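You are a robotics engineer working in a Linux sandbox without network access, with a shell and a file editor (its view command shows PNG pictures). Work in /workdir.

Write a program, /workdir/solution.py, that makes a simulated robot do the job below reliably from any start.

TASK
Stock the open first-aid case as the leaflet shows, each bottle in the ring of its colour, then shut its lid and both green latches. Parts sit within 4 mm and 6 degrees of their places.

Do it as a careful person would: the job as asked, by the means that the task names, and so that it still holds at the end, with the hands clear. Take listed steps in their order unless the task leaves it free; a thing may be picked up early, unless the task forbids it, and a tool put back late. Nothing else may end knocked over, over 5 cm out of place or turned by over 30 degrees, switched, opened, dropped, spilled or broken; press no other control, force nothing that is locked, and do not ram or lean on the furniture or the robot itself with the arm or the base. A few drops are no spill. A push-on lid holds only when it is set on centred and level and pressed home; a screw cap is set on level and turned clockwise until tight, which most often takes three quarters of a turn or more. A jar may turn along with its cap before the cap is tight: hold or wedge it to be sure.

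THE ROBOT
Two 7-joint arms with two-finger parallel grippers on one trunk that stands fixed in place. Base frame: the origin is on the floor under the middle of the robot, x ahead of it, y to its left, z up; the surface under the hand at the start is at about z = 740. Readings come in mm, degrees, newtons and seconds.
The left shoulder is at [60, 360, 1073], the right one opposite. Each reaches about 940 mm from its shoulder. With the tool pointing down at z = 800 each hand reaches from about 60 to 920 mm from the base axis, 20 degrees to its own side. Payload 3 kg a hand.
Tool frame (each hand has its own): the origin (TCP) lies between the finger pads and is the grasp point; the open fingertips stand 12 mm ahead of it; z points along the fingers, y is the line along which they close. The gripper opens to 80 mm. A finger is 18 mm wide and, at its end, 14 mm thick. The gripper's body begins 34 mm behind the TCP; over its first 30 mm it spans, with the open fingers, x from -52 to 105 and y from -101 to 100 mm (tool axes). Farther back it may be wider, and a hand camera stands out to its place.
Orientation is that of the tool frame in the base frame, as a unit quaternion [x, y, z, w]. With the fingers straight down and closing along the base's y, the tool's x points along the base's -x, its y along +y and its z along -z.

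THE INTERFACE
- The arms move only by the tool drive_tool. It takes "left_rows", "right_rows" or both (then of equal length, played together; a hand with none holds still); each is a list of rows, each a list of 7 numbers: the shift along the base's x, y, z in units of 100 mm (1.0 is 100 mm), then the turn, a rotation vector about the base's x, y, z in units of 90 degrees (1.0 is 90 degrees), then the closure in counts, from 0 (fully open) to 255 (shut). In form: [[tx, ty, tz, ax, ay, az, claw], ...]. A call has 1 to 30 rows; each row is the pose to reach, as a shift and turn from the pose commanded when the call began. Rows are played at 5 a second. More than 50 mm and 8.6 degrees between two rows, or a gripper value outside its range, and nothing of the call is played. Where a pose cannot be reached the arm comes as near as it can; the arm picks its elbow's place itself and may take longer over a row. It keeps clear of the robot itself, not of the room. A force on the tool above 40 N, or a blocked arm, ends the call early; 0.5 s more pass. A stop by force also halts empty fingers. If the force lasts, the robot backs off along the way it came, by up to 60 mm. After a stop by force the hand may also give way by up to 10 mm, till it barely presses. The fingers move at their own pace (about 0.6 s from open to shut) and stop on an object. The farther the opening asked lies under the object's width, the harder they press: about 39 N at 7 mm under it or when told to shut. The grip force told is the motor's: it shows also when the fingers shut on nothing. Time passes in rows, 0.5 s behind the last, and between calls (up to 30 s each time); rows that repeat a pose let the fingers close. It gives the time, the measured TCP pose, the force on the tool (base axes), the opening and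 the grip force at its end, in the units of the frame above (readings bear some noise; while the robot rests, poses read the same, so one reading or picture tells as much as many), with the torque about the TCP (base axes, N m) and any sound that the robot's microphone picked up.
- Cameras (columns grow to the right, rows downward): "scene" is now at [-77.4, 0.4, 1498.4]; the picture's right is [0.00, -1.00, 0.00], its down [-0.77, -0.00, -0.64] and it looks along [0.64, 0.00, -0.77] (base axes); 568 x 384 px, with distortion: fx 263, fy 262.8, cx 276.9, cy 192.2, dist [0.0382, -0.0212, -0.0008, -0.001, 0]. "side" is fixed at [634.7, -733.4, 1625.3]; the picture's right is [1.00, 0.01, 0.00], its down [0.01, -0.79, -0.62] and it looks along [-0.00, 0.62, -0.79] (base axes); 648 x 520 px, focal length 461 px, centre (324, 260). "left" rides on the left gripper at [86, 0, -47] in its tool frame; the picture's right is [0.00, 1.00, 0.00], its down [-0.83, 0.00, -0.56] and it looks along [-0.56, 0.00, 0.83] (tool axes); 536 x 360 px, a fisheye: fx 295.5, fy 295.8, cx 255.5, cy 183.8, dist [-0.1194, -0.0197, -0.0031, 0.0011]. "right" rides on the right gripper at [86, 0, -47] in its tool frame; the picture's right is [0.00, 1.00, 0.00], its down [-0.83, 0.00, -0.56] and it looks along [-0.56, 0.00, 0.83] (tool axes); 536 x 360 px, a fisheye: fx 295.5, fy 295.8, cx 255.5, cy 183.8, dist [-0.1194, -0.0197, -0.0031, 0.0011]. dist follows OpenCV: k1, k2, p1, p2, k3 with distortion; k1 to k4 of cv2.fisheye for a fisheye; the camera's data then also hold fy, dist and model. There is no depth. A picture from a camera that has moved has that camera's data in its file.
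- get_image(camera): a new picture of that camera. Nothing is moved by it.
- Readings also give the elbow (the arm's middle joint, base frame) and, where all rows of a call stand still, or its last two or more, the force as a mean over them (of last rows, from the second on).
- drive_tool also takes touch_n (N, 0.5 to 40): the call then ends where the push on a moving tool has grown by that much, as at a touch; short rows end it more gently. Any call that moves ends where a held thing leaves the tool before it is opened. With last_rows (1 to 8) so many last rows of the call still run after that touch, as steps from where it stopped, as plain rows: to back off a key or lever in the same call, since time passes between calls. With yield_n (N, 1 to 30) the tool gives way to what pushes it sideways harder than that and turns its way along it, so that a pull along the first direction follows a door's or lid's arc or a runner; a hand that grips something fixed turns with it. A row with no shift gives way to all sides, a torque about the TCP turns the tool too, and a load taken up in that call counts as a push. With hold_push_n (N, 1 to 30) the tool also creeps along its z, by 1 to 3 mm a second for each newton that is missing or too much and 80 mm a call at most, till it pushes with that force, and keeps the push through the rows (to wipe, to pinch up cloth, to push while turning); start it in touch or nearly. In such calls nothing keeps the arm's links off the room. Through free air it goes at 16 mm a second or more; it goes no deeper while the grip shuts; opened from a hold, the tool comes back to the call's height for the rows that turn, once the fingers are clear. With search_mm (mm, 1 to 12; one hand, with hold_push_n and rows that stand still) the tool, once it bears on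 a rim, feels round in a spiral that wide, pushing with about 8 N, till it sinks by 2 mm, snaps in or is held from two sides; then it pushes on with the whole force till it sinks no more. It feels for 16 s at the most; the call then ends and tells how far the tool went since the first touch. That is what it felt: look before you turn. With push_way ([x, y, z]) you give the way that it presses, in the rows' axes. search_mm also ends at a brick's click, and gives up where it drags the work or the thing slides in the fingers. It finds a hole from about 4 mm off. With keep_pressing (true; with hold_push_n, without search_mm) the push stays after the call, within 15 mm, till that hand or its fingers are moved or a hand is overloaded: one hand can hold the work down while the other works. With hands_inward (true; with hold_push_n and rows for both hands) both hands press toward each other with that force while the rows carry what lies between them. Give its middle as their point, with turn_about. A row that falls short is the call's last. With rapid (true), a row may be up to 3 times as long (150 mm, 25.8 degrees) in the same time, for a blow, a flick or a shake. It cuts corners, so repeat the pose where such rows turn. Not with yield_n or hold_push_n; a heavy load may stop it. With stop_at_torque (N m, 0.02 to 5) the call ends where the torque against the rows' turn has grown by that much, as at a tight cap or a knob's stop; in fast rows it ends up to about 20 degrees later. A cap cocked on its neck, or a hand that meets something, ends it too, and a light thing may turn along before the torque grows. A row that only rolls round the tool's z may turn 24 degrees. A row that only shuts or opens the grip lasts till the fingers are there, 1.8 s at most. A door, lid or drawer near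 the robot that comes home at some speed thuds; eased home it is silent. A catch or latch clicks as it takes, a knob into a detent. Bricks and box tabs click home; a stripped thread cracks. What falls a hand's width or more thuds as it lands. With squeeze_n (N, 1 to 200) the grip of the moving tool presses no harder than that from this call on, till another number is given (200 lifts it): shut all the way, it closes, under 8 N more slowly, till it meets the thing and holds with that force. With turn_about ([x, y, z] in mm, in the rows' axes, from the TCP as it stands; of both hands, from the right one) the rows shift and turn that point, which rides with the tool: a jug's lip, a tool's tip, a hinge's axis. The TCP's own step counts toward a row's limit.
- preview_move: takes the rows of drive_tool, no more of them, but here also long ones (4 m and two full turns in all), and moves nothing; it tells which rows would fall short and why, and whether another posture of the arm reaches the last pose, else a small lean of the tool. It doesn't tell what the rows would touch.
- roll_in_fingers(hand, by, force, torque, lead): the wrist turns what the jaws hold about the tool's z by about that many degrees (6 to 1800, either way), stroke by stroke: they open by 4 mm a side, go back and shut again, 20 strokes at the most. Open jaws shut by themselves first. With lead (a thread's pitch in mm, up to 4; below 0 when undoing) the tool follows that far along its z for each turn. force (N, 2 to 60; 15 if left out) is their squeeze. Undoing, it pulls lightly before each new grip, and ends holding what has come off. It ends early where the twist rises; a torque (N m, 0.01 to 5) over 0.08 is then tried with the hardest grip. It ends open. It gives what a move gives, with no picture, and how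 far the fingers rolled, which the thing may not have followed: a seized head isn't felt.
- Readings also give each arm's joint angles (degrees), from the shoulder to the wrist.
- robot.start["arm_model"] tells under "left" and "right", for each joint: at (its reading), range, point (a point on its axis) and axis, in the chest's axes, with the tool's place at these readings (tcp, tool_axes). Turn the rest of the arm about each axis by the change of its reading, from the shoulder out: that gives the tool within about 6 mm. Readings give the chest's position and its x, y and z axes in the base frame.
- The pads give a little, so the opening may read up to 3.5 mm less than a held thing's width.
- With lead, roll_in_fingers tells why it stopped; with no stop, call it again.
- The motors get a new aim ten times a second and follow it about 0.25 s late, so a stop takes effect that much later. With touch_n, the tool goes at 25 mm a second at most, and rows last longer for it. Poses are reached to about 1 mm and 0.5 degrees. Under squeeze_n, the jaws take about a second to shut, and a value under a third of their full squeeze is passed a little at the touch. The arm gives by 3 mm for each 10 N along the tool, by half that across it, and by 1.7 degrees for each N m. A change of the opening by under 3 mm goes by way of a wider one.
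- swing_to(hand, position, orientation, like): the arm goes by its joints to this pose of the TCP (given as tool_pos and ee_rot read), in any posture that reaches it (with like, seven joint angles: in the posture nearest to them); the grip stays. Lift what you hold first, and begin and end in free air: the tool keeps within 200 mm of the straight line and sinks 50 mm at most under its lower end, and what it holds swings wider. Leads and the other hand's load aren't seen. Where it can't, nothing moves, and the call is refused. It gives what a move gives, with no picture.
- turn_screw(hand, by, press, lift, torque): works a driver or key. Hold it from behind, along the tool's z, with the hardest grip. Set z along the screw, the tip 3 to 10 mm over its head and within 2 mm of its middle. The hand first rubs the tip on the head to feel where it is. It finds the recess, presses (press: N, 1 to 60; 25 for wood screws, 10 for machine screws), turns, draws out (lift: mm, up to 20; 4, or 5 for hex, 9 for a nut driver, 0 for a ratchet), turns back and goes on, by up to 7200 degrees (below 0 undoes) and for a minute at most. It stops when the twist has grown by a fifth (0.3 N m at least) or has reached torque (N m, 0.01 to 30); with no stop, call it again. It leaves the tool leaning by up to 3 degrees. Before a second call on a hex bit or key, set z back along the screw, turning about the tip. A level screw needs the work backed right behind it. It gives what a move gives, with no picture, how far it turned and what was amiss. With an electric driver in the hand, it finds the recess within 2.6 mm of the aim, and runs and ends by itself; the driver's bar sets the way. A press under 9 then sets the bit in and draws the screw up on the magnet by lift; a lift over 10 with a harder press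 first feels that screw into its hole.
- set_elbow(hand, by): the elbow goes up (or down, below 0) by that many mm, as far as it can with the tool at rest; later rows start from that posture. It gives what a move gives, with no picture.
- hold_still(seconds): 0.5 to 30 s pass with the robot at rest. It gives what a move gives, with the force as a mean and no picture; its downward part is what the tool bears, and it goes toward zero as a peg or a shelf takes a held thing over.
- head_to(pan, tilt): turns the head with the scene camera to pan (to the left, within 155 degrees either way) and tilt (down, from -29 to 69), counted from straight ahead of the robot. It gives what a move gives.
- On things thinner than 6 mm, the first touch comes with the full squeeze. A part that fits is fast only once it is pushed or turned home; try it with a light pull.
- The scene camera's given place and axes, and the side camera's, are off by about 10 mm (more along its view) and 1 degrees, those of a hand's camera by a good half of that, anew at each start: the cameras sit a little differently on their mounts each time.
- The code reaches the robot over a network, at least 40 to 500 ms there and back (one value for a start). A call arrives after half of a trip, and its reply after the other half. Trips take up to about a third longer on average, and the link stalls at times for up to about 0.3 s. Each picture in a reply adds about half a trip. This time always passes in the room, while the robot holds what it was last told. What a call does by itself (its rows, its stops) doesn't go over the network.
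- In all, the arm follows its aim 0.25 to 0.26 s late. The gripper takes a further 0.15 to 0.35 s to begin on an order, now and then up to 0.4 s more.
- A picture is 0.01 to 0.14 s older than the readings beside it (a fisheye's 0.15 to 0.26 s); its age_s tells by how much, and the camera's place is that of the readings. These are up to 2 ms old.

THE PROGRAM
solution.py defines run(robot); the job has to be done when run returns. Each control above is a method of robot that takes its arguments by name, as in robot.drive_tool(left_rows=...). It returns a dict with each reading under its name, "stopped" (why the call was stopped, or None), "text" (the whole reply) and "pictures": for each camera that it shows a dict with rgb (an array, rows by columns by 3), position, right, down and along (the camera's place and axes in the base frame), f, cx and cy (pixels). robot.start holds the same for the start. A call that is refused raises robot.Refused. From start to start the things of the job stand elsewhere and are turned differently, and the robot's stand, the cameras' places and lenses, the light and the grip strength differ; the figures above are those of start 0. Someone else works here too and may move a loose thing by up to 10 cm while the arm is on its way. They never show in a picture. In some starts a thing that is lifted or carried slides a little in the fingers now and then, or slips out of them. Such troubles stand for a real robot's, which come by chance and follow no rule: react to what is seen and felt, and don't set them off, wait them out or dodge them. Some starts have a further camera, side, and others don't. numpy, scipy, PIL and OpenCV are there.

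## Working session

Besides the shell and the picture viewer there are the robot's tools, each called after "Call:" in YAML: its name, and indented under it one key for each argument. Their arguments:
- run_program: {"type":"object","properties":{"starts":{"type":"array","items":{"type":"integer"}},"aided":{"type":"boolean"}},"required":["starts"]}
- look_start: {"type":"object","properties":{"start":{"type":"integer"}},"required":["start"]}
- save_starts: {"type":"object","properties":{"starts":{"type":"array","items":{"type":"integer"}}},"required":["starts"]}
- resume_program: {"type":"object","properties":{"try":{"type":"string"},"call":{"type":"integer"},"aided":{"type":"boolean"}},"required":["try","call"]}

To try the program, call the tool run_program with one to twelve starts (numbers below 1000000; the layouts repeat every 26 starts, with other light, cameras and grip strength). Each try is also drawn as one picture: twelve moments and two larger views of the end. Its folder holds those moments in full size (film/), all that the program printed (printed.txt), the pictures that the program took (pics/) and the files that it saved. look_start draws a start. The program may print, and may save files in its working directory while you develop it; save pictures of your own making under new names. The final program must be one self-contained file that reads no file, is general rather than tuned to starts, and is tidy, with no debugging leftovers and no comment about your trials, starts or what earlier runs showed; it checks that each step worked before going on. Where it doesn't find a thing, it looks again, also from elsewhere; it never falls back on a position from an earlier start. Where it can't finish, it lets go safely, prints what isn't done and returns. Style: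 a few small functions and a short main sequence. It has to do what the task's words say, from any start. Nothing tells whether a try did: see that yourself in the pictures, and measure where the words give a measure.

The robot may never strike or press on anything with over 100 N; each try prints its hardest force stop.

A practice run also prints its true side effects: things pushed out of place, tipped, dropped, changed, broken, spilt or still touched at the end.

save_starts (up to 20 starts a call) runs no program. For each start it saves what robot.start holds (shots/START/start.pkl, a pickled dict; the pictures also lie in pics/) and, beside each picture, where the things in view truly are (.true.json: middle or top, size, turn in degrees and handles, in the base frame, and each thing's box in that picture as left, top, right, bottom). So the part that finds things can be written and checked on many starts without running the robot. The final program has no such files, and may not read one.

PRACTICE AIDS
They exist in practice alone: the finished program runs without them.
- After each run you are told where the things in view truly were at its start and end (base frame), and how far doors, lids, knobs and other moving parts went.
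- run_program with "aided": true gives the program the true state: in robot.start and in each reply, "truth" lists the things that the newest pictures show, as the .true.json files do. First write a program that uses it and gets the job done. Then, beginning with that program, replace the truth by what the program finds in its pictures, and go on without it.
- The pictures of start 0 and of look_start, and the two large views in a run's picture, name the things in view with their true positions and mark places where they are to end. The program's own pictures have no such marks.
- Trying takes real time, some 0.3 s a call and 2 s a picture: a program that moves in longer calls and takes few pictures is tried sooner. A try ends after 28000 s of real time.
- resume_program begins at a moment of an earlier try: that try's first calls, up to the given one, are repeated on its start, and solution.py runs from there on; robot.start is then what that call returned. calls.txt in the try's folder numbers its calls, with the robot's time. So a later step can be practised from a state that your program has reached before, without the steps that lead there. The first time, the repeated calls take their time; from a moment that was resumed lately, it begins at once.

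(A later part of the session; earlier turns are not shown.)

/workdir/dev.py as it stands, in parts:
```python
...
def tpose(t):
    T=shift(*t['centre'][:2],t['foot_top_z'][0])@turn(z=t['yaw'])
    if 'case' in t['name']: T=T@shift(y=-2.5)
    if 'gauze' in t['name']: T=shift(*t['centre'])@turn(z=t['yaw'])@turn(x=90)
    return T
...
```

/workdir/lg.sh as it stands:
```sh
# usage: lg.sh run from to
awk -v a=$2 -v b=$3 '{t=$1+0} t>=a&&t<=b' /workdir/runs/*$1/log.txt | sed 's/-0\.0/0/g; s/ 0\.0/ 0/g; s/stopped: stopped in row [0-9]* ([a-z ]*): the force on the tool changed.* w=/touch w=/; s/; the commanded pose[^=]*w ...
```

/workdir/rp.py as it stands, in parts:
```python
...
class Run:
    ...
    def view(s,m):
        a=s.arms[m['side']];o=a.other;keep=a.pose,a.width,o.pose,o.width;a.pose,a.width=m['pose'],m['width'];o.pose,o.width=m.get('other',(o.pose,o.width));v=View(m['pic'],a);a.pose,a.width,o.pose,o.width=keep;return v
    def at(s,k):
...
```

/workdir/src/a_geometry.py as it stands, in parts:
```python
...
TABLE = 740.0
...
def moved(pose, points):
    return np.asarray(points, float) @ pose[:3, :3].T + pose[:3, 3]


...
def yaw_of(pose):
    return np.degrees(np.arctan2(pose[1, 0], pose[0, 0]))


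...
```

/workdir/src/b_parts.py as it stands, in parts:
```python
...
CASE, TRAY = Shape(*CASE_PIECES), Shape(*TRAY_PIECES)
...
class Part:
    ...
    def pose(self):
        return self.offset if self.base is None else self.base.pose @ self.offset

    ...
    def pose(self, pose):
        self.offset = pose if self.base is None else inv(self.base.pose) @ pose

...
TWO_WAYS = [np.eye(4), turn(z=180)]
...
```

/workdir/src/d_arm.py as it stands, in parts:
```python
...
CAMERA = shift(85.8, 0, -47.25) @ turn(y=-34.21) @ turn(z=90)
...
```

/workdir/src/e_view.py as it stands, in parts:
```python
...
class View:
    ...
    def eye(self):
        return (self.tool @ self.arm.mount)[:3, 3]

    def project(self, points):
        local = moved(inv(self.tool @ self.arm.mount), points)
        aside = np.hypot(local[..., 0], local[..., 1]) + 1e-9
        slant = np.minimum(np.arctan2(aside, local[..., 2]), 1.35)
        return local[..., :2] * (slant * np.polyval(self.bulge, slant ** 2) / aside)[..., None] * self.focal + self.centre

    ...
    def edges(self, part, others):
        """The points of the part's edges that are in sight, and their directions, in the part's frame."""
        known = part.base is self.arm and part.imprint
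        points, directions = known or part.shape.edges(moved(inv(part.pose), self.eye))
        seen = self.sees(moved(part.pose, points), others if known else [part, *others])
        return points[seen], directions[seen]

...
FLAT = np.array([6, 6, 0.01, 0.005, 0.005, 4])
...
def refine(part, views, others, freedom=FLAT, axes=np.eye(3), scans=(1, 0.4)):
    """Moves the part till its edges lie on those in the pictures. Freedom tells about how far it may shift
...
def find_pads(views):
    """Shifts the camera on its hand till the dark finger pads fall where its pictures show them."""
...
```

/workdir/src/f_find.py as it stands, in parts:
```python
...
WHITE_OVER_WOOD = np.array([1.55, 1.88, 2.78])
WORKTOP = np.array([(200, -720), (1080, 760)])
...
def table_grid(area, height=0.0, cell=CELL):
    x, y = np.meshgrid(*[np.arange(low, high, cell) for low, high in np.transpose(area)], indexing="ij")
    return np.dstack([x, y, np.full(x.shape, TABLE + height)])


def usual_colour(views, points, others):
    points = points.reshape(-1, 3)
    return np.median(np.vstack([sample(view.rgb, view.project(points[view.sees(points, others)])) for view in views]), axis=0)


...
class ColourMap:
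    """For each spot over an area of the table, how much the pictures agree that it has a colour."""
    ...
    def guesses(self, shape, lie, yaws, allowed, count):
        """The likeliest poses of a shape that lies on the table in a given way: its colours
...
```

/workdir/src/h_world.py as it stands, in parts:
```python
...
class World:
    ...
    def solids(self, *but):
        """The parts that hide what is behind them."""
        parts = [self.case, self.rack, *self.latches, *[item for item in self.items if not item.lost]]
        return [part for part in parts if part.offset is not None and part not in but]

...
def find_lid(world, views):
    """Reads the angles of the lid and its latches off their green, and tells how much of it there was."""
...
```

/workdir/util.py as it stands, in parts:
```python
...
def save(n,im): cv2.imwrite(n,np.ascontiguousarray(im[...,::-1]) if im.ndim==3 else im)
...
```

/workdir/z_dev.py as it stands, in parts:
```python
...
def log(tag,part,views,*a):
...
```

View /workdir/v1.png

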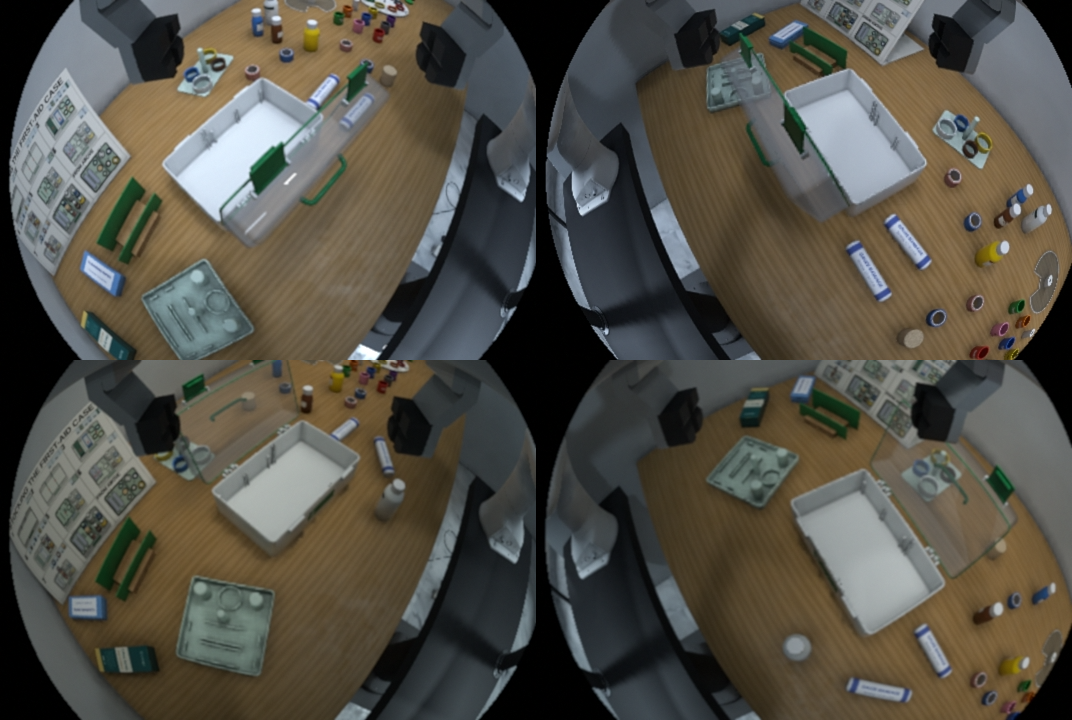

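```bash
cd /workdir && cat > t5.py <<'E'
from rp import *
import dev;dev.log=lambda *a:None
for n in sys.argv[1:]:
    R=Run(n);w=R.w
    VV=[R.view(m) for m in R.d['views'][:6]]
    t=[t for t in R.d['start']['truth'] if 'case' in t['name']][0];T=tpose(t)
    print(n,T[:3,3],t['yaw'])
    for k in (2,4,6)[:3 if not R.rec else 1]:
        V=VV[:k]
        for arm in w.arms:
            own=[v for v in V if v.arm is arm]
            arm.white=usual_colour(own, table_grid([(300, -500), (900, 500)], cell=15), []) * WHITE_OVER_WOOD
            find_pads(own)
            floor = moved(T, table_grid([(-90, -35), (90, 35)], 4 - TABLE, 8))
            f=usual_colour(own,floor,[])
            print('  ',arm.white,f,np.log(f/arm.white),arm.mount[:3,3]-CAMERA[:3,3])
        case=w.case
        for case.pose in ColourMap(V, WORKTOP).guesses(CASE, np.eye(4), np.arange(0, 180, 4), w.on_table, 4)[:2]+[T]:
            p0=case.pose
            share = refine(case, V, [], FLAT * 2.5)
            print(k,p0[:2,3],round(yaw_of(p0)),'->',case.pose[:2,3],round(yaw_of(case.pose),1),round(float(share),2),[round(float(find_lid(w,V)),2) for case.pose in [case.pose @ twin for twin in TWO_WAYS]])
E
python t5.py 025_start30 025_start47 025_start31 025_start33
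```

```text
025_start30 [631.49  43.74 740.  ] 84.0
   [189.72 209.57 226.17] [219.34 235.85 251.5 ] [0.15 0.12 0.11] [-10.19   7.6   10.  ]
   [165.75 175.07 188.14] [172.62 184.   198.49] [0.04 0.05 0.05] [0.93 3.6  7.89]
2 [992. 272.] 88 -> [996.61 274.77] 89.8 0.38 [0.11, 0.05]
2 [936. 280.] 0 -> [941.54 270.29] -3.5 0.46 [0.18, 0.19]
2 [631.49  43.74] 84 -> [630.58  42.77] 81.8 0.41 [1.54, 0.49]
   [175.79 191.41 206.04] [198.05 212.8  226.41] [0.12 0.11 0.09] [-9.86  8.   10.23]
   [169.28 181.47 193.48] [174.56 186.11 200.95] [0.03 0.03 0.04] [2.38 4.   6.46]
4 [992. 312.] 88 -> [984.43 324.97] 84.5 0.39 [0.14, 0.15]
4 [908. 668.] 176 -> [921.33 669.28] 171.3 0.11 [0.01, 0.02]
4 [631.49  43.74] 84 -> [631.01  43.05] 82.8 0.4 [1.47, 0.62]
   [176.32 193.42 211.1 ] [213.25 228.88 244.47] [0.19 0.17 0.15] [-10.19   7.6   10.  ]
   [172.83 186.35 201.64] [188.36 201.13 216.59] [0.09 0.08 0.07] [2.71 3.6  6.68]
6 [928. 672.] 0 -> [918.36 676.59] 8.3 0.13 [0.02, 0.02]
6 [992. 268.] 92 -> [983.34 276.24] 83.5 0.32 [0.13, 0.09]
6 [631.49  43.74] 84 -> [631.48  43.66] 82.9 0.42 [1.36, 0.44]
025_start47 [585.52 -67.7  740.  ] -97.0
   [151.75 157.1  149.08] [170.   176.47 172.17] [0.11 0.12 0.14] [-2.32  2.   -1.57]
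   [152.06 158.78 152.73] [162.26 169.53 170.05] [0.06 0.07 0.11] [-0.79 -4.4   1.88]
2 [600. -68.] 84 -> [586.99 -66.77] 83.6 0.36 [0.1, 1.05]
2 [ 636. -108.] 176 -> [ 633.27 -127.33] 173.8 0.2 [0.42, 0.52]
2 [585.52 -67.7 ] -97 -> [588.38 -66.89] -96.7 0.41 [1.03, 0.1]
   [149.7  155.56 148.67] [173.   179.39 175.37] [0.14 0.14 0.17] [-2.65  1.6  -1.8 ]
   [150.34 156.83 150.95] [170.64 178.09 178.4 ] [0.13 0.13 0.17] [-0.46 -4.    2.1 ]
4 [600. -72.] 84 -> [592.46 -67.27] 83.0 0.35 [0.07, 1.03]
4 [ 636. -124.] 176 -> [ 633.38 -129.26] 172.5 0.2 [0.38, 0.51]
4 [585.52 -67.7 ] -97 -> [587.98 -67.03] -96.8 0.4 [1.03, 0.11]
   [147.88 153.37 147.08] [170.2  176.67 172.47] [0.14 0.14 0.16] [-2.32  2.   -1.57]
   [151.71 158.71 154.64] [170.15 177.47 177.93] [0.11 0.11 0.14] [-0.79 -4.4   1.88]
6 [600. -72.] 84 -> [586.43 -67.06] 83.7 0.35 [0.1, 0.98]
6 [936. 672.] 0 -> [915.43 654.27] -1.2 0.07 [0.01, 0.02]
6 [585.52 -67.7 ] -97 -> [586.63 -66.72] -96.9 0.42 [1.01, 0.1]
025_start31 [554.17 -75.49 740.  ] 4.0
   [158.87 165.76 177.83] [174.28 180.64 184.75] [0.09 0.09 0.04] [ 2.38  2.8  -5.64]
   [130.49 141.96 142.76] [136.25 142.82 145.66] [0.04 0.01 0.02] [ 1.72 -2.   -6.09]
2 [556. -68.] 4 -> [551.33 -76.74] 4.3 0.54 [1.34, 0.38]
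2 [564. -76.] 176 -> [551.34 -76.3 ] -176.0 0.41 [0.38, 1.33]
2 [554.17 -75.49] 4 -> [551.42 -76.75] 4.3 0.55 [1.34, 0.38]
025_start33 [413.96  43.5  740.  ] -179.0
   [170.41 184.93 179.86] [156.   162.66 162.03] [-0.09 -0.13 -0.1 ] [-1.19  3.6  -3.23]
   [154.49 157.56 134.03] [117.   120.41 110.84] [-0.28 -0.27 -0.19] [ 1.92  2.   -3.53]
2 [416.  44.] 176 -> [408.44  44.4 ] -179.4 0.45 [1.42, 0.22]
2 [416.  60.] 0 -> [412.67  44.08] 0.9 0.36 [0.22, 1.53]
2 [413.96  43.5 ] -179 -> [408.23  44.49] -179.4 0.45 [1.42, 0.22]
```

```bash
cd /workdir && cat src/b_parts.py
```

```text
# ---------------------------------------------------------------- the parts

def block(colour, x, y, heights, half_x, half_y, corner=0.0, wall=0.0):
    """An upright prism with a rounded rectangle as its outline, hollow if it has a wall."""
    return colour, (x, y, *heights, half_x, half_y, corner, wall)


def disc(colour, x, y, heights, radius, wall=0.0):
    return block(colour, x, y, heights, radius, radius, radius, wall)


def outline(half_x, half_y, corner, spacing):
    """Evenly spaced points round a rounded rectangle, and the outward normals there."""
    corner, points, normals = max(corner, 0), [], []
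    centres = np.array([(1, 1), (-1, 1), (-1, -1), (1, -1), (1, 1)]) * [half_x - corner, half_y - corner]
    for quarter in range(4):
        for bend, length in ((1, corner * np.pi / 2), (0, norm(centres[quarter + 1] - centres[quarter]))):
            count = max(int(length / spacing + 0.9), 2 * (length > 2))
            shares = (np.arange(count) + 0.5) / max(count, 1)
            heading = (quarter + shares ** bend) * np.pi / 2
            normals.append(np.c_[np.cos(heading), np.sin(heading)])
            points.append(centres[quarter] + corner * normals[-1]
                          + np.outer(shares * (1 - bend), centres[quarter + 1] - centres[quarter]))
    return np.vstack(points), np.vstack(normals)


def spread(low, high, spacing):
    return np.linspace(low, high, int(np.ceil((high - low) / spacing)) + 1)


def at_heights(points, directions, heights):
    """Rows of a point and a direction, repeated at each height."""
    directions = np.broadcast_to(directions, (len(points), 3))
    return np.vstack([np.c_[points, np.full(len(points), height), directions] for height in heights])


class Shape:
    """A rigid body made of upright prisms, with points on its skin and on its edges."""

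    def __init__(self, *pieces, spacing=4.0):
        self.pieces = np.array([piece for _, piece in pieces], float)
        skins, rims, colours, self.flanks = [], [], [], []
        for colour, (x, y, low, high, half_x, half_y, corner, wall) in pieces:
            for inset, way in ((0, 1), (wall, -1))[:1 + (wall > 0)]:
                points, out = outline(half_x - inset, half_y - inset, corner - inset, spacing)
                points, out = points + (x, y), np.c_[out * way, np.zeros(len(out))]
                skins.append(at_heights(points, out, spread(low, high, spacing)))
                rims.append(at_heights(points, np.cross(out, UP), (low, high)))
            for inset in np.arange(1, wall or min(half_x, half_y), spacing):
                points = outline(half_x - inset, half_y - inset, corner - inset, spacing)[0] + (x, y)
                skins += [at_heights(points, UP, [high]), at_heights(points, -UP, [low])]
            colours += [colour] * (sum(map(len, skins)) - len(colours))
            if high - low > 9:
                self.flanks.append((outline(half_x, half_y, corner, 0.5)[0] + (x, y), spread(low + 2, high - 2, spacing)))
        skin, normals = np.hsplit(np.vstack(skins), 2)
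        bare = self.distance(skin + normals * 0.1) > 0
        self.skin, self.normals, self.colours = skin[bare], normals[bare], np.array(colours)[bare]
        rims = np.vstack(rims)
        self.rims = np.delete(rims, cKDTree(rims[:, :3]).query_pairs(0.45, output_type="ndarray")[:, 0], axis=0)
        self.middle = (self.skin.min(0) + self.skin.max(0)) / 2
        self.size = np.ptp(self.skin, axis=0)

    def distance(self, points):
        """How far points are from the shape; negative inside."""
        x, y, low, high, half_x, half_y, corner, wall = self.pieces.T
        beyond = np.array([abs(points[:, :1] - x) - half_x, abs(points[:, 1:2] - y) - half_y]) + corner
        flat = norm(np.maximum(beyond, 0), axis=0) + np.minimum(beyond.max(0), 0) - corner
        beyond = np.array([np.where(wall > 0, np.maximum(flat, -flat - wall), flat),
                           np.maximum(low - points[:, 2:], points[:, 2:] - high)])
        return (norm(np.maximum(beyond, 0), axis=0) + np.minimum(beyond.max(0), 0)).min(1)

    def edges(self, eye):
        """Points on the rims and on the outlines seen from the eye, and the directions of the edges there."""
        rows = [self.rims]
        for points, heights in self.flanks:
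            bearings = (points - eye[:2]) @ [1, 1j]
            bearings = np.angle(bearings / bearings.mean())
            rows.append(at_heights(points[[bearings.argmin(), bearings.argmax()]], UP, heights))
        return np.hsplit(np.vstack(rows), 2)

    def hides(self, eye, points):
        """Which of the points the shape hides from the eye."""
        hidden, rays, radius = np.zeros(len(points), bool), unit(points - eye) + 1e-9, norm(self.size) / 2
        near = norm(np.cross(rays, self.middle - eye), axis=1) < radius
        if near.any():
            rays, depths = rays[near].T[..., None], norm(points[near] - eye, axis=1)[:, None]
            x, y, low, high, half_x, half_y, corner, wall = self.pieces.T
            flat = np.hypot(rays[0], rays[1])
            closest = ((x - eye[0]) * rays[0] + (y - eye[1]) * rays[1]) / flat
            aside = (x - eye[0]) ** 2 + (y - eye[1]) ** 2 - closest ** 2
            middles = np.array([(x - eye[0]) / rays[0], (y - eye[1]) / rays[1], closest / flat])
            spans = []
            for inset in (0.05, wall - 0.05):
                chord = np.sqrt(np.maximum((np.hypot(half_x - corner, half_y - corner) + corner - inset) ** 2 - aside, 0))
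                halves = np.array([(half_x - inset) / abs(rays[0]), (half_y - inset) / abs(rays[1]), chord / flat])
                spans += [(middles - halves).max(0), (middles + halves).min(0)]
            levels = (low - eye[2]) / rays[2], (high - eye[2]) / rays[2]
            enter = np.maximum(np.maximum(spans[0], np.minimum(*levels)), 0)
            enter = np.where((wall > 0) & (enter > spans[2]) & (enter < spans[3]), spans[3], enter)
            hidden[near] = (np.minimum(np.minimum(spans[1], np.maximum(*levels)), depths - 0.5) > enter).any(1)
        return hidden


def bottle_shape(colour, radius, height):
    shape = Shape(disc(colour, 0, 0, (2.2, height - 34), radius), disc("white", 0, 0, (height - 20, height), 13),
                  disc(colour, 0, 0, (0, height - 26), radius / 2 + 5.5))
    shape.rims = shape.rims[abs(shape.rims[:, 2] - height + 30) > 5]
    return shape


def roll_shape(colour):
    return Shape(disc(colour, 0, 0, (0.3, 24.3), 18, 3), disc("plain", 0, 0, (0.2, 24.4), 15, 1.7),
                 *[disc("white", 0, 0, ends, 15, 1.7) for ends in ((0, 0.2), (24.4, 24.6))], spacing=3)


SIDES = (-1, 1)
RINGS = {"brown": (-26.7, -26, 20), "blue": (26.7, 26, 20), "yellow": (21.3, -51, 25.1), "white": (-21.3, 51, 25.1)}
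CASE_PIECES = (
    block("white", 0, 0, (0, 75), 138.5, 83.25, 10, 2.8), block("white", 0, 0, (0, 4), 136.5, 81.25, 8),
    *[block("white", x + 3.5 * side, 78 * end, (4, top), 1.5, 3) for x, top in ((-52, 45), (34, 70))
      for side in SIDES for end in SIDES],
    *[block("white", x, 78 * end, (4, 48), 2.5, 3) for x in (-123.5, 16.5) for end in SIDES],
    *[block("white", 80 * side, -85.5, (64, 73), 20, 2.8) for side in SIDES],
    *[block("white", 80 * side, 88, (70, 79), 17.5, 5.5) for side in SIDES])
LID = Shape(block("plain", 0, -90, (0, 59), 138.5, 83.25, 10, 2), block("plain", 0, -90, (57, 59), 138.5, 83.25, 10),
            block("green", 0, -90, (59, 83), 46, 4), spacing=6)
LID_RIM = Shape(block("green", 0, -90, (0, 1.5), 138.5, 83.25, 10, 2))
LATCH = Shape(block("green", 0, 0, (-40, 3), 22.5, 2), block("green", 0, 3.5, (-34, -31), 22.5, 3))
CARRIER = Shape(block("mint", 0, 0, (0, 4), 47, 79, 6), disc("mint", 0, 0, (4, 88), 7),
                *[disc(colour, x, y, (4, 23), radius, 2.75) for colour, (x, y, radius) in RINGS.items()])
TRAY_PIECES = (
    block("mint", 0, 0, (4, 21), 81, 79, 7, 1.8), block("mint", 0, 0, (0, 4), 79.5, 77.5, 6),
    disc("mint", 14, 0, (4, 63), 7), disc("mint", 53, 0, (4, 16), 22.5, 2.6),
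    *[disc("mint", 53, 50 * end, (4, 46), 12.5) for end in SIDES],
    *[block("mint", x + 16.2 * side, 0, (4, 16), 1.2, 40) for x in (-56, -16) for side in SIDES],
    *[block("mint", x, 65.5 * end, (4, 16), 10, 1.2) for x in (-56, -16) for end in SIDES])
TRAY_X, TRAY_Z = -53.5, 48
CASE, TRAY = Shape(*CASE_PIECES), Shape(*TRAY_PIECES)
CASE_WITH_TRAY = Shape(*CASE_PIECES, *[block(colour, x + TRAY_X, y, (low + TRAY_Z, high + TRAY_Z), *rest)
                                       for colour, (x, y, low, high, *rest) in TRAY_PIECES])
RACK_PIECES = [block("plain", 0, 0, (0, 6), 50, 39.5), *[block("plain", 0, y, (6, 20), 50, 3) for y in (-30, -20, 20, 30)]]
RACK = Shape(*RACK_PIECES)
FULL_RACK = Shape(*RACK_PIECES, block("green", 0, -25, (6, 48), 79, 1.5), block("green", 0, 25, (6, 74), 79, 1.5))
BANDAGE = Shape(disc("plain", 0, 0, (2, 48), 19), *[disc("beige", 0, 0, ends, 17) for ends in ((0, 0.2), (49.8, 50))])
GAUZE = Shape(disc("white", 0, 0, (-61, 61), 11), *[disc(colour, 0, 0, (low, high), 14.3) for colour, low, high in (
    ("white", -57.5, -54.7), ("blue", -54.7, -43.5), ("white", -43.5, 43.5), ("blue", 43.5, 54.7), ("white", 54.7, 57.5))])
CARTON = Shape(block("teal", 0, 0, (0, 39.9), 26, 71), block("white", 0, 8, (39.9, 40.1), 26, 16.5),
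               block("yellow", 0, -63.75, (39.9, 40.1), 26, 7.25))
WIPES = Shape(block("blue", 0, 0, (0, 21.4), 25.5, 59.9, 3), block("blue", 0, 0, (21.4, 27), 26, 61.2, 4),
              block("white", 0, 0, (28.7, 28.9), 20.3, 45.3))


class Part:
    """A thing, with the pose where it was last seen. It moves along with its base, if it has one."""

    def __init__(self, name, shape, offset=None, base=None):
        self.name, self.shape, self.offset, self.base = name, shape, offset, base
        self.lost, self.searches, self.round, self.imprint = offset is None, 0, False, None

    @property
    def pose(self):
        return self.offset if self.base is None else self.base.pose @ self.offset

    @pose.setter
    def pose(self, pose):
        self.offset = pose if self.base is None else inv(self.base.pose) @ pose

    @property
    def centred(self):
        return self.pose @ shift(*self.shape.middle)

    @property
    def middle(self):
        return self.centred[:3, 3]

    @property
    def skin(self):
        return moved(self.pose, self.shape.skin)

    def gap_to(self, pose):
        """How far any point of it would move on taking another pose."""
        return norm(moved(pose, self.shape.skin) - self.skin, axis=1).max()

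    def put_on(self, base):
        self.base, self.pose = base, self.pose

    def nudge(self, step):
        self.pose = nudged(self.centred, step) @ shift(*-self.shape.middle)

    def hides(self, eye, points):
        inward = inv(self.pose)
        return self.shape.hides(moved(inward, eye), moved(inward, points))


ONE_WAY = [np.eye(4)]
TWO_WAYS = [np.eye(4), turn(z=180)]
ROUND = [turn(z=yaw) for yaw in range(0, 360, 15)]
PITCHES = (0, 10, -10, 20, -20, 30, -30, 40, -40, 50, -50, 60)


def pitched(holds):
    """The grips that some holds give when the hand is pitched, cheapest first. Each is a cost and a tool pose."""
    return sorted([(cost + (pitch / 15) ** 2, hold @ turn(y=-pitch)) for cost, hold in holds for pitch in PITCHES],
                  key=lambda grip: grip[0])


class Item(Part):
    """A thing to stock. It belongs at a seat in its host, and looks the same when turned by any of its twins.
    Where the fingers have no room at the seat, it may be let go up to drop mm higher and leeway mm along
    the host's x. It may be picked up tipped by play degrees."""

    def __init__(self, name, shape, host, seat, twins, width, holds, lies=ONE_WAY, drop=0, leeway=0.0, play=0.0):
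        super().__init__(name, shape)
        self.host, self.seat, self.twins, self.width, self.lies = host, seat, twins, width, lies
        self.drop, self.round, self.thin, self.grips = drop, len(twins) >= len(ROUND), width < 5, pitched(holds)
        self.seated = False
        self.berths = [shift(aside) @ seat @ twin for aside in {0.0, leeway} for twin in twins]
        self.takes = [(abs(tip), twin @ turn(x=tip)) for tip in {0.0, play, -play} for twin in twins]

    def miss(self):
        """How far the item is from its seat, in mm and in degrees."""
        seat = self.host.pose @ self.seat
        if self.round:
            tilt = min(angle((seat @ twin)[:3, 2], self.pose[:3, 2]) for twin in self.twins)
        else:
            tilt = min(norm(step_to(seat @ twin, self.pose)[3:]) for twin in self.twins)
        return np.array([norm(moved(seat, self.shape.middle) - self.middle), tilt])

    def check_seat(self):
        self.seated = not self.lost and self.base is self.host and (self.miss() < (3.0, 4.5)).all()


def either_end(height):
    return ROUND + [shift(z=height) @ turn(x=180) @ twin for twin in ROUND]


def on_side(radius, height):
    return shift(z=radius) @ turn(x=90) @ shift(z=-height / 2)


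def leaflet_steps(case):
    """The things to stock, step by step as the leaflet shows them."""
    def divider(name, x, height):
        holds = [(abs(along) / 12, shift(along, 0, height - 2) @ downward()) for along in (0, 25, -25, 50, -50, 68, -68)]
        return Item(name, Shape(block("green", 0, 0, (0, height), 79, 1.5)), case, shift(x, 0, 4) @ turn(z=90),
                    TWO_WAYS, 3, holds, [on_side(1.5, height)], drop=22, play=3.5)

    def pack(name, shape, x, leeway):
        holds = [(abs(along) / 8, shift(0, along, shape.size[2] + 1) @ downward(90)) for along in (0, 20, -20)]
        return Item(name, shape, case, shift(x, 0, 4), TWO_WAYS, 52, holds, drop=36, leeway=leeway)

    def holder(name, shape, seat, x, height):
        return Item(name, shape, case, seat, ONE_WAY, 14, [(0, shift(x, 0, height) @ twin @ downward()) for twin in ROUND])

    def bottle(name, colour, radius, height):
        return Item(name + " bottle", bottle_shape(colour, radius, height), carrier, shift(*RINGS[colour][:2], 4), ROUND,
                    26, [(0, shift(z=height - 8) @ downward())], ONE_WAY + [on_side(radius, height)])

    def gauze(x):
        holds = [(abs(along) / 8, turn(x=-90) @ shift(0, along, 5) @ downward(90)) for along in (0, 20, -20, 40, -40)]
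        return Item("gauze bandage", GAUZE, tray, shift(x, 0, 4) @ on_side(14, 0), either_end(0), 28, holds,
                    [on_side(14, 0)], drop=28, leeway=2.0)

    def roll(name, shape, y, z, grip_height, drop):
        width, _, height = shape.size
        return Item(name + " roll", shape, tray, shift(53, y, z), either_end(height), width,
                    [(0, shift(z=grip_height) @ downward())], ONE_WAY + [on_side(width / 2, height)], drop=drop)

    carrier = holder("bottle carrier", CARRIER, shift(86.2, 0, 4), 0, 74)
    tray = holder("tray", TRAY, shift(TRAY_X, 0, TRAY_Z), 14, 52)
    tapes = ("blue", roll_shape("blue"), 50), ("pink", roll_shape("pink"), -50)
    return [[divider("low divider", -52, 42), divider("tall divider", 34, 68)],
            [pack("syrup carton", CARTON, -95, 2.2), pack("wipes pack", WIPES, -9, -1.8)], [carrier],
            [bottle("iodine", "brown", 16.5, 88), bottle("saline", "blue", 16.5, 96),
             bottle("lotion", "yellow", 21.5, 98), bottle("spirit", "white", 21.5, 116)],
            [tray], [gauze(-16), gauze(-56)], [roll(*tape, 4, 20, 26) for tape in tapes],
            [roll(*tape, 28.6, 20, 6) for tape in tapes] + [roll("beige", BANDAGE, 0, 4, 42, 4)]]
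```

```bash
cd /workdir && cat src/l_shut.py; sh lg.sh 025_start33 1330 2500 170 | tail -40; echo; sh lg.sh 025_start37 1400 2100 170 | grep -v review | tail -60 | head -45
```

```text
# ---------------------------------------------------------------- shutting the case

LATCH_WIDTH, FOLDED = 45, -6
FINGERTIP_PATH = [(-17, 45), (-19, -5), (-17, -17), (-9, -23), (-2, -24), (-22, -15), (-25, 50)]


def leaning(best_lean, asides):
    """Costs and turns of the tool in the case's frame, with the fingers leaning toward the hinge; cheapest first."""
    return sorted([(abs(lean - best_lean) / 8 + abs(aside) / 8, turn(y=aside) @ downward(-90, -lean) @ twin)
                   for lean, aside, twin in product(range(0, 61, 5), asides, TWO_WAYS)], key=lambda option: option[0])


def look_at_case(world):
    """Measures the case, its lid and its latches anew from the front."""
    middle = np.mean([part.middle for part in (world.case, *world.latches)], axis=0)
    views = [view for arm in world.arms for view in looks_at(world, arm, [
        (middle, yaw_of(world.case.pose) + 90 + 40 * arm.mirror, 58, 380)])]
    world.case.lost = not spot(world, world.case, views, enough=0.1)
    if world.case.lost:
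        raise Trouble("the case is not where it was")
    log("lid", world.case, views, find_lid(world, views), world.lid_angle, np.array(world.latch_angles))
    find_lid(world, views)


def pinch_pose(world, index, lid_angle, hand):
    """Where the tool holds a latch by its sides as the lid comes down. The latch turns outward meanwhile;
    below a lid angle of zero it folds back."""
    latch_angle = np.interp(lid_angle, (FOLDED, 0, world.lid_angle * 0.75, world.lid_angle), (65, 100, 100, world.latch_angles[index]))
    latch = HINGE @ turn(x=-max(lid_angle, 0)) @ shift(80 * SIDES[index]) @ LATCH_PIVOT @ turn(x=-latch_angle)
    return world.case.pose @ shift(*moved(latch, (0, 0, -25))) @ hand @ shift(z=-3)


def plan_lid(world, arm):
    angles, spaces = np.linspace(world.lid_angle, FOLDED, 8), []
    for lid_angle in angles:
        with world.supposing(world.case.pose, max(lid_angle, 0)):
            spaces.append(world.space(arm, *world.latches).with_hand(pick_opening(LATCH_WIDTH)))
    return plan_stroke(spaces, [(cost, [pinch_pose(world, index, lid_angle, hand) for lid_angle in angles], (index, hand))
                                for cost, hand in leaning(15, [0]) for index in (0, 1)])


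def lower_lid(world):
    """Takes the lid by a latch and eases it down."""
    arm, approach = min(((arm, plan_lid(world, arm)) for arm in world.arms), key=lambda plan: plan[1].cost)
    if not approach:
        raise Trouble("the lid cannot be got at")
    index, hand = approach.twin
    park(world, arm.other)
    arm.jaws(pick_opening(LATCH_WIDTH))
    travel(world.space(arm), approach.postures[0])
    view = arm.look()
    spot(world, world.case, [view], LIKELY_STILL)
    if agreement(world.latches[index], [view], []) < 0.1:
        raise Trouble("the latch is not where it was")
    poses = [pinch_pose(world, index, lid_angle, hand) for lid_angle in np.arange(FOLDED, world.lid_angle, 3)[::-1]]
    arm.move(pinch_pose(world, index, world.lid_angle, hand), pace=5, rest=2, touch_n=4)
    arm.jaws(0, squeeze=6)
    log("pinch", world.case, [view], arm.side, approach.cost, arm.width, agreement(world.latches[index], [view], []))
    if abs(arm.width - LATCH_WIDTH) < 4 and not arm.drive(*poses[:-5], pace=6, touch_n=15):
        arm.drive(*poses[-5:], pace=1.5, touch_n=10)
    log("home", world.case, [], moved(inv(world.case.pose), arm.pose[:3, 3]), arm.width)
    arm.jaws(pick_opening(LATCH_WIDTH))
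    arm.move(shift(z=60) @ arm.aim, pace=8)
    find_lid(world, [arm.look()])


def fingertip_poses(world, index, hand):
    """The tool poses that take the fingertips' leading edge round a latch's pivot, and away again."""
    pivot = world.case.pose @ HINGE @ shift(80 * SIDES[index]) @ LATCH_PIVOT
    corners = moved(hand, list(product((-9, 9), (-14, 14), [12])))
    _, ahead, above = corners[corners[:, 1].argmax()]
    return [pivot @ shift(0, y - ahead, z - above) @ hand for y, z in FINGERTIP_PATH]


def plan_latch(world, arm, index):
    space = world.space(arm, world.latches[index]).with_hand(0)
    return plan_stroke([space] * len(FINGERTIP_PATH), [(cost, fingertip_poses(world, index, hand), hand)
                                                        for cost, hand in leaning(28, (0, 15, -15, 30, -30, 42, -42))])


def can_shut(world):
    """Whether there is a way to lower the lid where the case stands, and then to shut each latch."""
    with world.supposing(world.case.pose, 0):
        latches = all(any(plan_latch(world, arm, index).cost < 10 for arm in world.arms) for index in (0, 1))
    return latches and any(plan_lid(world, arm) for arm in world.arms)


def shut_latch(world, index):
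    """Folds a latch down with the fingertips till it snaps over its catch."""
    arm, approach = min(((arm, plan_latch(world, arm, index)) for arm in world.arms), key=lambda plan: plan[1].cost)
    if not approach:
        raise Trouble("a latch cannot be got at")
    park(world, arm.other)
    travel(world.space(arm), approach.postures[0])
    arm.jaws(0)
    poses = fingertip_poses(world, index, approach.twin)
    arm.move(poses[0], pace=5, touch_n=5)
    stopped = arm.drive(*poses[1:-2], pace=3, rest=2, touch_n=7)
    log("latch", world.case, [], arm.side, approach.cost, bool(stopped), step_to(arm.pose, poses[-3]))
    arm.move(*poses[-2:], pace=8)


1336s #297 spot tray 0.42 [0.1 0.2 0 0 0 -0.1]
1336s #298 load beige roll 0.67 0.67 [0.7 0 -0.2 -0.1 0.3 0]
1347s touch w=36.8 at [411.6, 164.8, 833.9]
1348s #299 spot case 0.39 [0.0 -0.2 0 0 0 0] err[-1.6 0.4 0.2]
1348s #300 spot tray 0.38 [0.0 -0.1 0 0 0 0]
1348s #301 load beige roll 0.69 0.69 [-0.7 0 0.3 0 -0.1 0]
1348s #302 down beige roll 12 -1 [0.0 0 0 0 0 0] 0.72 0.76
1357s #303 spot case 0.49 [0.4 0.3 0 0 0 -0.1] err[-1.1 0.7 0.2]
1357s #304 spot tray 0.49 [-0.1 0 0 0 0 0]
1357s #305 insp beige roll 0.61 0.76 [0.6 0.4 0 0 0 0] [0.7 0] 0.88
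1380s #306 spot case 0.54 [-0.1 -0.2 0 0 0 0.1] err[-1.2 0.5 0.2]
1380s #307 review tall divider 0.75 0.41 [3.7 0.2]
1380s #308 review bottle carrier 0.67 0.55 [1.0 0.1]
1380s #309 review iodine bottle 0.80 0.68 [1.4 0]
1380s #310 review saline bottle 0.70 0.84 [2.1 0]
1380s #311 review lotion bottle 0.71 0.89 [1.1 0]
1380s #312 review spirit bottle 0.56 0.74 [2.3 0]
1380s #313 review tray 0.55 0.80 [0.7 0.2]
1380s #314 review gauze bandage 0.67 0.77 [1.6 0.1]
1380s #315 review gauze bandage 0.64 0.76 [1.5 0.3]
1380s #316 review blue roll 0.64 0.90 [1.5 0]
1380s #317 review pink roll 0.63 0.73 [1.0 0]
1380s #318 review beige roll 0.48 0.70 [0.5 0]
1398s #319 spot case 0.54 [0.2 0.1 0 0 0 -0.2] err[-1.0 0.5 0.2]
1398s #320 lid case 1.32 106.00 [60.0 63.0]
1413s #321 spot case 0.42 [0.0 0 0 0 0 0] err[-1.0 0.5 0.2]
1420s #322 pinch case left 4.33 45.10 0.76
1445s #323 home case [-80.5 -115.3 87.5] 44.80
1472s #324 spot case 0.38 [-1.3 1.6 0 0 0 -0.1] err[-2.3 -0.9 0.2]
1472s #325 lid case 1.43 00 [55.5 66.0]
1483s #326 TROUBLE case a move was stopped: the arm fell short
1489s #327 TROUBLE case a move was stopped: the arm fell short
1498s #328 TROUBLE case a move was stopped: the arm fell short
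1502s #329 TROUBLE case a move was stopped: the arm fell short
1507s #330 TROUBLE case a move was stopped: the arm fell short
1511s #331 TROUBLE case a move was stopped: the arm fell short
1516s #332 TROUBLE case a move was stopped: the arm fell short
1520s #333 TROUBLE case a move was stopped: the arm fell short
1524s #334 TROUBLE case a move was stopped: the arm fell short
1528s #335 TROUBLE case a move was stopped: the arm fell short

1421s #300 spot case 0.64 [-0.2 0.2 0 0 0 0] err[0.5 -0.5 0.2]
1439s #313 spot case 0.65 [-0.1 0.4 0 0 0 0.1] err[0.4 -0.1 0.2]
1439s #314 lid case 1.54 106.00 [63.0 63.0]
1455s #315 spot case 0.56 [-0.3 -0.2 0 0 0 -0.1] err[0.1 -0.3 0.2]
1462s #316 pinch case left 1.93 45.00 0.80
1487s #317 home case [-80.7 -114.3 86.2] 44.80
1508s #318 spot case 0.42 [-0.1 -0.3 0 0 0 0] err[0.0 -1.6 0.2]
1508s #319 lid case 1.47 00 [75.0 66.0]
1526s heard: click
1527s #320 latch case right 4.48 False [0.2 1.1 0.3 0 0 -0.1]
1548s #321 spot case 0.43 [-0.1 0 0 0 0 0] err[-0.1 -1.6 0.2]
1548s #322 lid case 1.36 1.00 [73.5 58.5]
1567s #323 latch case right 4.49 False [0.2 0.3 -0.5 0.1 0 0.2]
1587s #324 spot case 0.44 [0 -0.1 0 0 0 0] err[-0.1 -1.6 0.2]
1587s #325 lid case 1.35 00 [73.5 66.0]
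1606s #326 latch case right 4.49 False [0.1 -0.3 -0.5 0 0.1 -0.3]
1626s #327 spot case 0.45 [0.0 -0.1 0 0 0 0.1] err[-0.1 -1.8 0.2]
1626s #328 lid case 1.36 00 [73.5 66.0]
1644s #329 latch case right 4.49 False [-0.2 0 0.2 -0.1 0 0]
1664s #330 spot case 0.43 [0.1 0.1 0 0 0 0] err[0.0 -1.7 0.2]
1664s #331 lid case 1.37 1.00 [73.5 60.0]
1683s #332 latch case right 4.49 False [0.0 -0.4 0.4 -0.1 0 0.1]
1703s #333 spot case 0.43 [-0.2 0 0 0 0 0] err[-0.2 -1.7 0.2]
1703s #334 lid case 1.35 1.00 [73.5 58.5]
1722s #335 latch case right 4.49 False [0.4 0.4 0.3 0.2 -0.1 0.1]
1740s #336 spot case 0.43 [0.2 -0.1 0 0 0 0] err[0 -1.8 0.2]
1740s #337 lid case 1.33 00 [73.5 64.5]
1760s #338 latch case right 4.49 False [0.2 -0.1 0.2 0 -0.1 -0.1]
1778s #339 spot case 0.44 [-0.3 0.2 0 0 0 0] err[-0.3 -1.6 0.1]
1778s #340 lid case 1.36 1.00 [73.5 58.5]
1798s #341 latch case right 4.49 False [0.8 -0.3 0.4 0.1 0 0.1]
1820s #342 spot case 0.44 [0.2 0.1 0 0 0 -0.1] err[-0.1 -1.6 0.1]
1820s #343 lid case 1.36 1.00 [73.5 60.0]
1840s #344 latch case right 4.49 False [0.0 -0.4 0.5 -0.1 -0.1 -0.1]
1859s #345 spot case 0.42 [0.2 -0.2 0 0 0 0] err[0.1 -0.8 0.1]
1859s #346 lid case 1.35 00 [73.5 66.0]
1880s #347 latch case right 4.49 False [0.1 0.1 -0.3 -0.1 0 -0.1]
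1900s #348 spot case 0.45 [-0.3 0.1 0 0 0 0] err[-0.2 -0.6 0.1]
1900s #349 lid case 1.36 1.00 [73.5 60.0]
1919s #350 latch case right 4.49 False [0.1 -0.2 0.4 0.1 0.1 0.1]
1939s #351 spot case 0.44 [0.2 0.1 0 0 0 0.1] err[0.0 -0.5 0.1]
1939s #352 lid case 1.35 1.00 [73.5 60.0]
1959s #353 latch case right 4.49 False [0 0.5 -0.3 0 0 0.2]
1980s #354 spot case 0.43 [0.0 -0.2 0 0 0 -0.1] err[0.0 -0.7 0.1]
1980s #355 lid case 1.36 1.00 [73.5 58.5]
```

```bash
cd /workdir && cat > v2.py <<'E'
from rp import *
import dev;dev.log=lambda *a:None
ims=[]
for a in sys.argv[1:]:
    n,k,*j=a.split(':');R=Run(n);w,p,V=R.at(int(k));print(R.rec[int(k)]['line'])
    for v in (V if not j else [V[int(x)] for x in j]):
        im=(v.rgb*1.2).clip(0,255).astype(np.uint8)
        for q in [p]+(w.latches if R.rec[int(k)]['tag']=='lid' else []):
            if q.offset is not None:
                for u in v.project(moved(q.pose,v.edges(q,w.solids(q))[0])): im[min(max(int(round(u[1])),0),359),min(max(int(round(u[0])),0),535)]=(255,0,0)
        ims.append(im[::-1,::-1])
from PIL import Image
n=2 if len(ims) in(2,4) else min(len(ims),3)
while len(ims)%n: ims.append(ims[0]*0)
Image.fromarray(np.vstack([np.hstack(ims[i:i+n]) for i in range(0,len(ims),n)])).save('v1.png')
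E
python v2.py 025_start37:325; cat src/d_arm.py
```

```text
1587s #325 lid case 1.35 0.00 [73.5 66.0]
# ---------------------------------------------------------------- moving an arm

CAMERA = shift(85.8, 0, -47.25) @ turn(y=-34.21) @ turn(z=90)
LINK_BALLS = np.array([                       # link, centre, radius; for the right arm
    (2, 0, 0, -200, 62), (2, 0, 0, -90, 62), (3, 0, 0, 55, 64), (3, 0, 0, -55, 64), (3, -82, 90, 0, 62),
    (4, 0, 0, -235, 58), (4, 0, 25, -180, 56), (4, 0, 70, -135, 46), (4, 0, 88, -88, 42),
    (4, 0, 85, -42, 48), (4, 0, 72, 0, 56), (5, 0, 0, -17, 53), (5, 0, 0, 17, 53), (5, 45, 0, 0, 52),
    (5, 88, 38, 0, 52), (6, 0, 0, 15, 48), (6, 0, 0, 70, 54)], float)
HAND_BALLS = [(7, 0, 62, -70, 62), (7, 0, -62, -70, 62), (7, 0, 0, -40, 68), (7, 90, 0, -62, 36)]
HAND_BOXES = np.array([                       # x, y and z ranges in the tool frame
    (-20, 20, -102, 102, -62, -34), (-26, 26, -104, 104, -118, -62), (-34, 34, -90, 90, -148, -108),
    (-52, -20, -17, 17, -82, -43), (20, 80, -6, 6, -100, -66)], float)
CAMERA_BOX = np.array((74, 112, -14, 14, -84, -47), float)
FINGER_BOXES = np.array([(-9, 9, 0, 14, -6, 12), (-9.5, 9.5, 4, 17.5, -11, -6), (-10, 10, 4, 22, -17, -11),
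                         (-11, 11, 4, 26.5, -34, -17)])
AMPLE = 25.0


def box_distance(boxes, points):
    """The least distance between any of the boxes and any of the points; negative inside."""
    low, high, points = boxes.T[0::2, :, None], boxes.T[1::2, :, None], np.ascontiguousarray(points.T)
    points = points.compress(((points > low.min(1) - 28) & (points < high.max(1) + 28)).all(0), axis=1)[:, None]
    beyond = np.maximum(low - points, points - high)
    return (norm(np.maximum(beyond, 0), axis=0) + np.minimum(beyond.max(0), 0)).min(initial=np.inf)


def finger_boxes(opening):
    one = FINGER_BOXES + np.array([0, 0, 1, 1, 0, 0]) * opening / 2
    return np.r_[one, one[:, [0, 1, 3, 2, 4, 5]] * [1, 1, -1, -1, 1, 1]]


class Space:
    """The obstacles around one arm, as points. Room is the clearance, less a margin for the coarser parts.
    Only so many ways are tried in one space."""

    def __init__(self, arm, points):
        self.arm, self.points = arm, np.asfortranarray(np.r_[points, [(0, 0, 0)]])
        self.tree = cKDTree(self.points, balanced_tree=False)
        self.fingers = finger_boxes(arm.width)
        self.load = moved(arm.held.offset, arm.held.shape.skin[::3]) if arm.held else ()
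        self.body = np.r_[HAND_BOXES, [CAMERA_BOX + np.repeat(arm.mount[:3, 3] - CAMERA[:3, 3], 2)]]
        self.others, self.other_radii = arm.other.balls(arm.other.parked)
        self.patience = repeat(True, 2500)

    def as_it_stands(self):
        """The same with the other arm where it is now, rather than parked."""
        space = copy(self)
        space.others = self.arm.other.balls(self.arm.other.posture)[0]
        return space

    def with_hand(self, opening, load=()):
        space = copy(self)
        space.fingers, space.load = finger_boxes(opening), load
        return space

    def clears(self, points):
        """Whether the hand keeps off some points in its own frame."""
        return min(box_distance(self.body, points), box_distance(self.fingers, points)) > 2

    def load_room(self, pose):
        if not len(self.load):
            return AMPLE
        points = moved(pose, self.load)
        return min(self.tree.query(points, distance_upper_bound=AMPLE + 5)[0].min(), points[:, 2].min() - TABLE) - 4

    def hand_room(self, pose):
        near = moved(inv(pose), self.points[(abs(self.points - moved(pose, (10, 0, -60))) < 160).all(1)])
        room = min(AMPLE, self.load_room(pose))
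        for boxes, margin in ((self.fingers, 0), (self.body, 2)):
            lowest = np.minimum(boxes[:, 0::2] * pose[2, :3], boxes[:, 1::2] * pose[2, :3]).sum(1).min() + pose[2, 3]
            room = min(room, box_distance(boxes, near) - margin, (lowest - TABLE - margin) * 2)
        return room

    def link_room(self, postures):
        centres, radii = self.arm.balls(postures)
        links = len(LINK_BALLS)
        gaps = self.tree.query(centres[:, :links], distance_upper_bound=100)[0]
        gaps = (np.minimum(gaps, centres[:, :links, 2] - TABLE) - radii[:links]).min(1)
        apart = norm(centres[:, :, None] - self.others[0], axis=3) - radii[:, None] - self.other_radii
        return np.minimum(np.minimum(gaps - 6, apart.min((1, 2)) - 10), AMPLE)

    def room(self, postures, enough=0.0):
        """The least room along a path; the search ends early once it is under enough."""
        room = self.link_room(postures).min()
        for pose in self.arm.chain.frames(postures)[:, -1]:
            if room < enough:
                break
            room = min(room, self.hand_room(pose))
        return room


class Arm:
    """One arm with its gripper and camera."""

    def __init__(self, robot, side):
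        self.robot, self.side, self.other = robot, side, None
        self.chain = Chain(robot.start, side)
        self.mirror = self.chain.signs[0]
        self.parked = min(self.chain.postures(shift(330, -380 * self.mirror, 1230) @ downward()), key=self.awkwardness)
        self.mount, self.white = CAMERA, None
        self.claw, self.held = 0.0, None
        self.read(robot.start)
        self.aim = self.pose

    def read(self, reply):
        self.posture = np.array(reply[self.side + "_joint angles"], float)
        self.pose = shift(*reply[self.side + "_tool_pos"])
        self.pose[:3, :3] = Rotation.from_quat(reply[self.side + "_ee_rot"]).as_matrix()
        self.width = reply[self.side + "_gripper_width"]

    def note(self, reply):
        """Takes over a reply's readings and tells why the call was stopped, if it was."""
        self.read(reply)
        self.other.read(reply)
        return reply["stopped"]

    def balls(self, postures):
        """Spheres that cover the arm: their centres for each posture, and their radii."""
        balls = np.r_[LINK_BALLS, HAND_BALLS]
        balls[balls[:, 0] == 4, 2] *= self.mirror
        frames = self.chain.frames(postures)[:, balls[:, 0].astype(int)]
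        return np.einsum("nbij,bj->nbi", frames[..., :3, :3], balls[:, 1:4]) + frames[..., :3, 3], balls[:, 4]

    def awkwardness(self, postures):
        """Grows with a low elbow, a folded wrist, a stretched arm and joints near their ends."""
        postures = np.atleast_2d(postures)
        first, _, third, elbow, twist, nod, _ = postures.T
        return ((abs(first) + abs(third)) / 60 + abs(twist) / 45 + np.maximum(20 - self.chain.slack(postures), 0) / 4
                + np.maximum(50 - elbow, 0) / 6 + np.maximum(nod - 125, 0) / 5 + np.maximum(abs(twist) - 100, 0) / 6)

    def drive(self, *goals, pace=30.0, rest=0, **options):
        """Moves the tool in straight lines through poses, by pace mm a row. Tells why it stopped early."""
        poses, last = [], self.aim
        for goal in goals:
            step = step_to(last, goal)
            count = int(max(norm(step[:3]) / pace, norm(step[3:]) / min(7, pace * 0.6))) + 1
            poses += [nudged(last, step * share) for share in np.arange(1, count + 1) / count]
            last = goal
        poses += [last] * rest
        for first in range(0, len(poses), 30):
            batch = poses[first:first + 30]
            rows = [(step_to(self.aim, pose) / np.repeat([100, 90], 3)).tolist() + [self.claw] for pose in batch]
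            stopped = self.note(self.robot.drive_tool(**{self.side + "_rows": rows}, **options))
            if stopped or norm(step_to(self.pose, batch[-1])) > 8:
                self.aim = nearest_on([self.aim] + batch, self.pose) if "row's line" in str(stopped) else self.pose
                return stopped or "the arm fell short"
            self.aim = batch[-1]
        return None

    def move(self, *goals, **options):
        """Like drive, for a way that should be free."""
        stopped = self.drive(*goals, **options)
        if stopped:
            raise Trouble(f"a move was stopped: {stopped}")

    def jaws(self, opening, squeeze=200):
        self.claw = float(np.clip(255 * (1 - opening / 80), 0, 255))
        self.drive(rest=4, squeeze_n=squeeze)

    def swing(self, posture):
        pose = self.chain.tool(posture)
        try:
            stopped = self.note(self.robot.swing_to(
                hand=self.side, position=pose[:3, 3].tolist(), like=posture.tolist(),
                orientation=Rotation.from_matrix(pose[:3, :3]).as_quat().tolist()))
        except self.robot.Refused:
            self.move(*self.chain.frames(np.linspace(self.posture, posture, 12)[1:])[:, -1], pace=15)
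            return
        self.aim = self.pose if stopped else pose
        if stopped:
            raise Trouble(f"a swing was stopped: {stopped}")

    def weigh(self):
        """The force and the torque on the resting tool."""
        replies = [self.robot.hold_still(seconds=0.5) for _ in range(3)]
        self.note(replies[-1])
        return np.mean([(reply[self.side + "_mean force"], reply[self.side + "_ft_torque"]) for reply in replies], axis=0)

    def look(self):
        self.note(self.robot.hold_still(seconds=0.5))
        view = View(self.robot.get_image(camera=self.side)["pictures"][self.side], self)
        self.pose = view.tool
        return view

    def looking(self, target, yaw, dip, distance):
        """The tool pose from which the camera looks at a point, toward yaw and down by dip."""
        pose = downward(yaw, 55.8 - dip)
        pose[:3, 3] = target - moved(pose @ self.mount, (0, 0, distance))
        return pose
```

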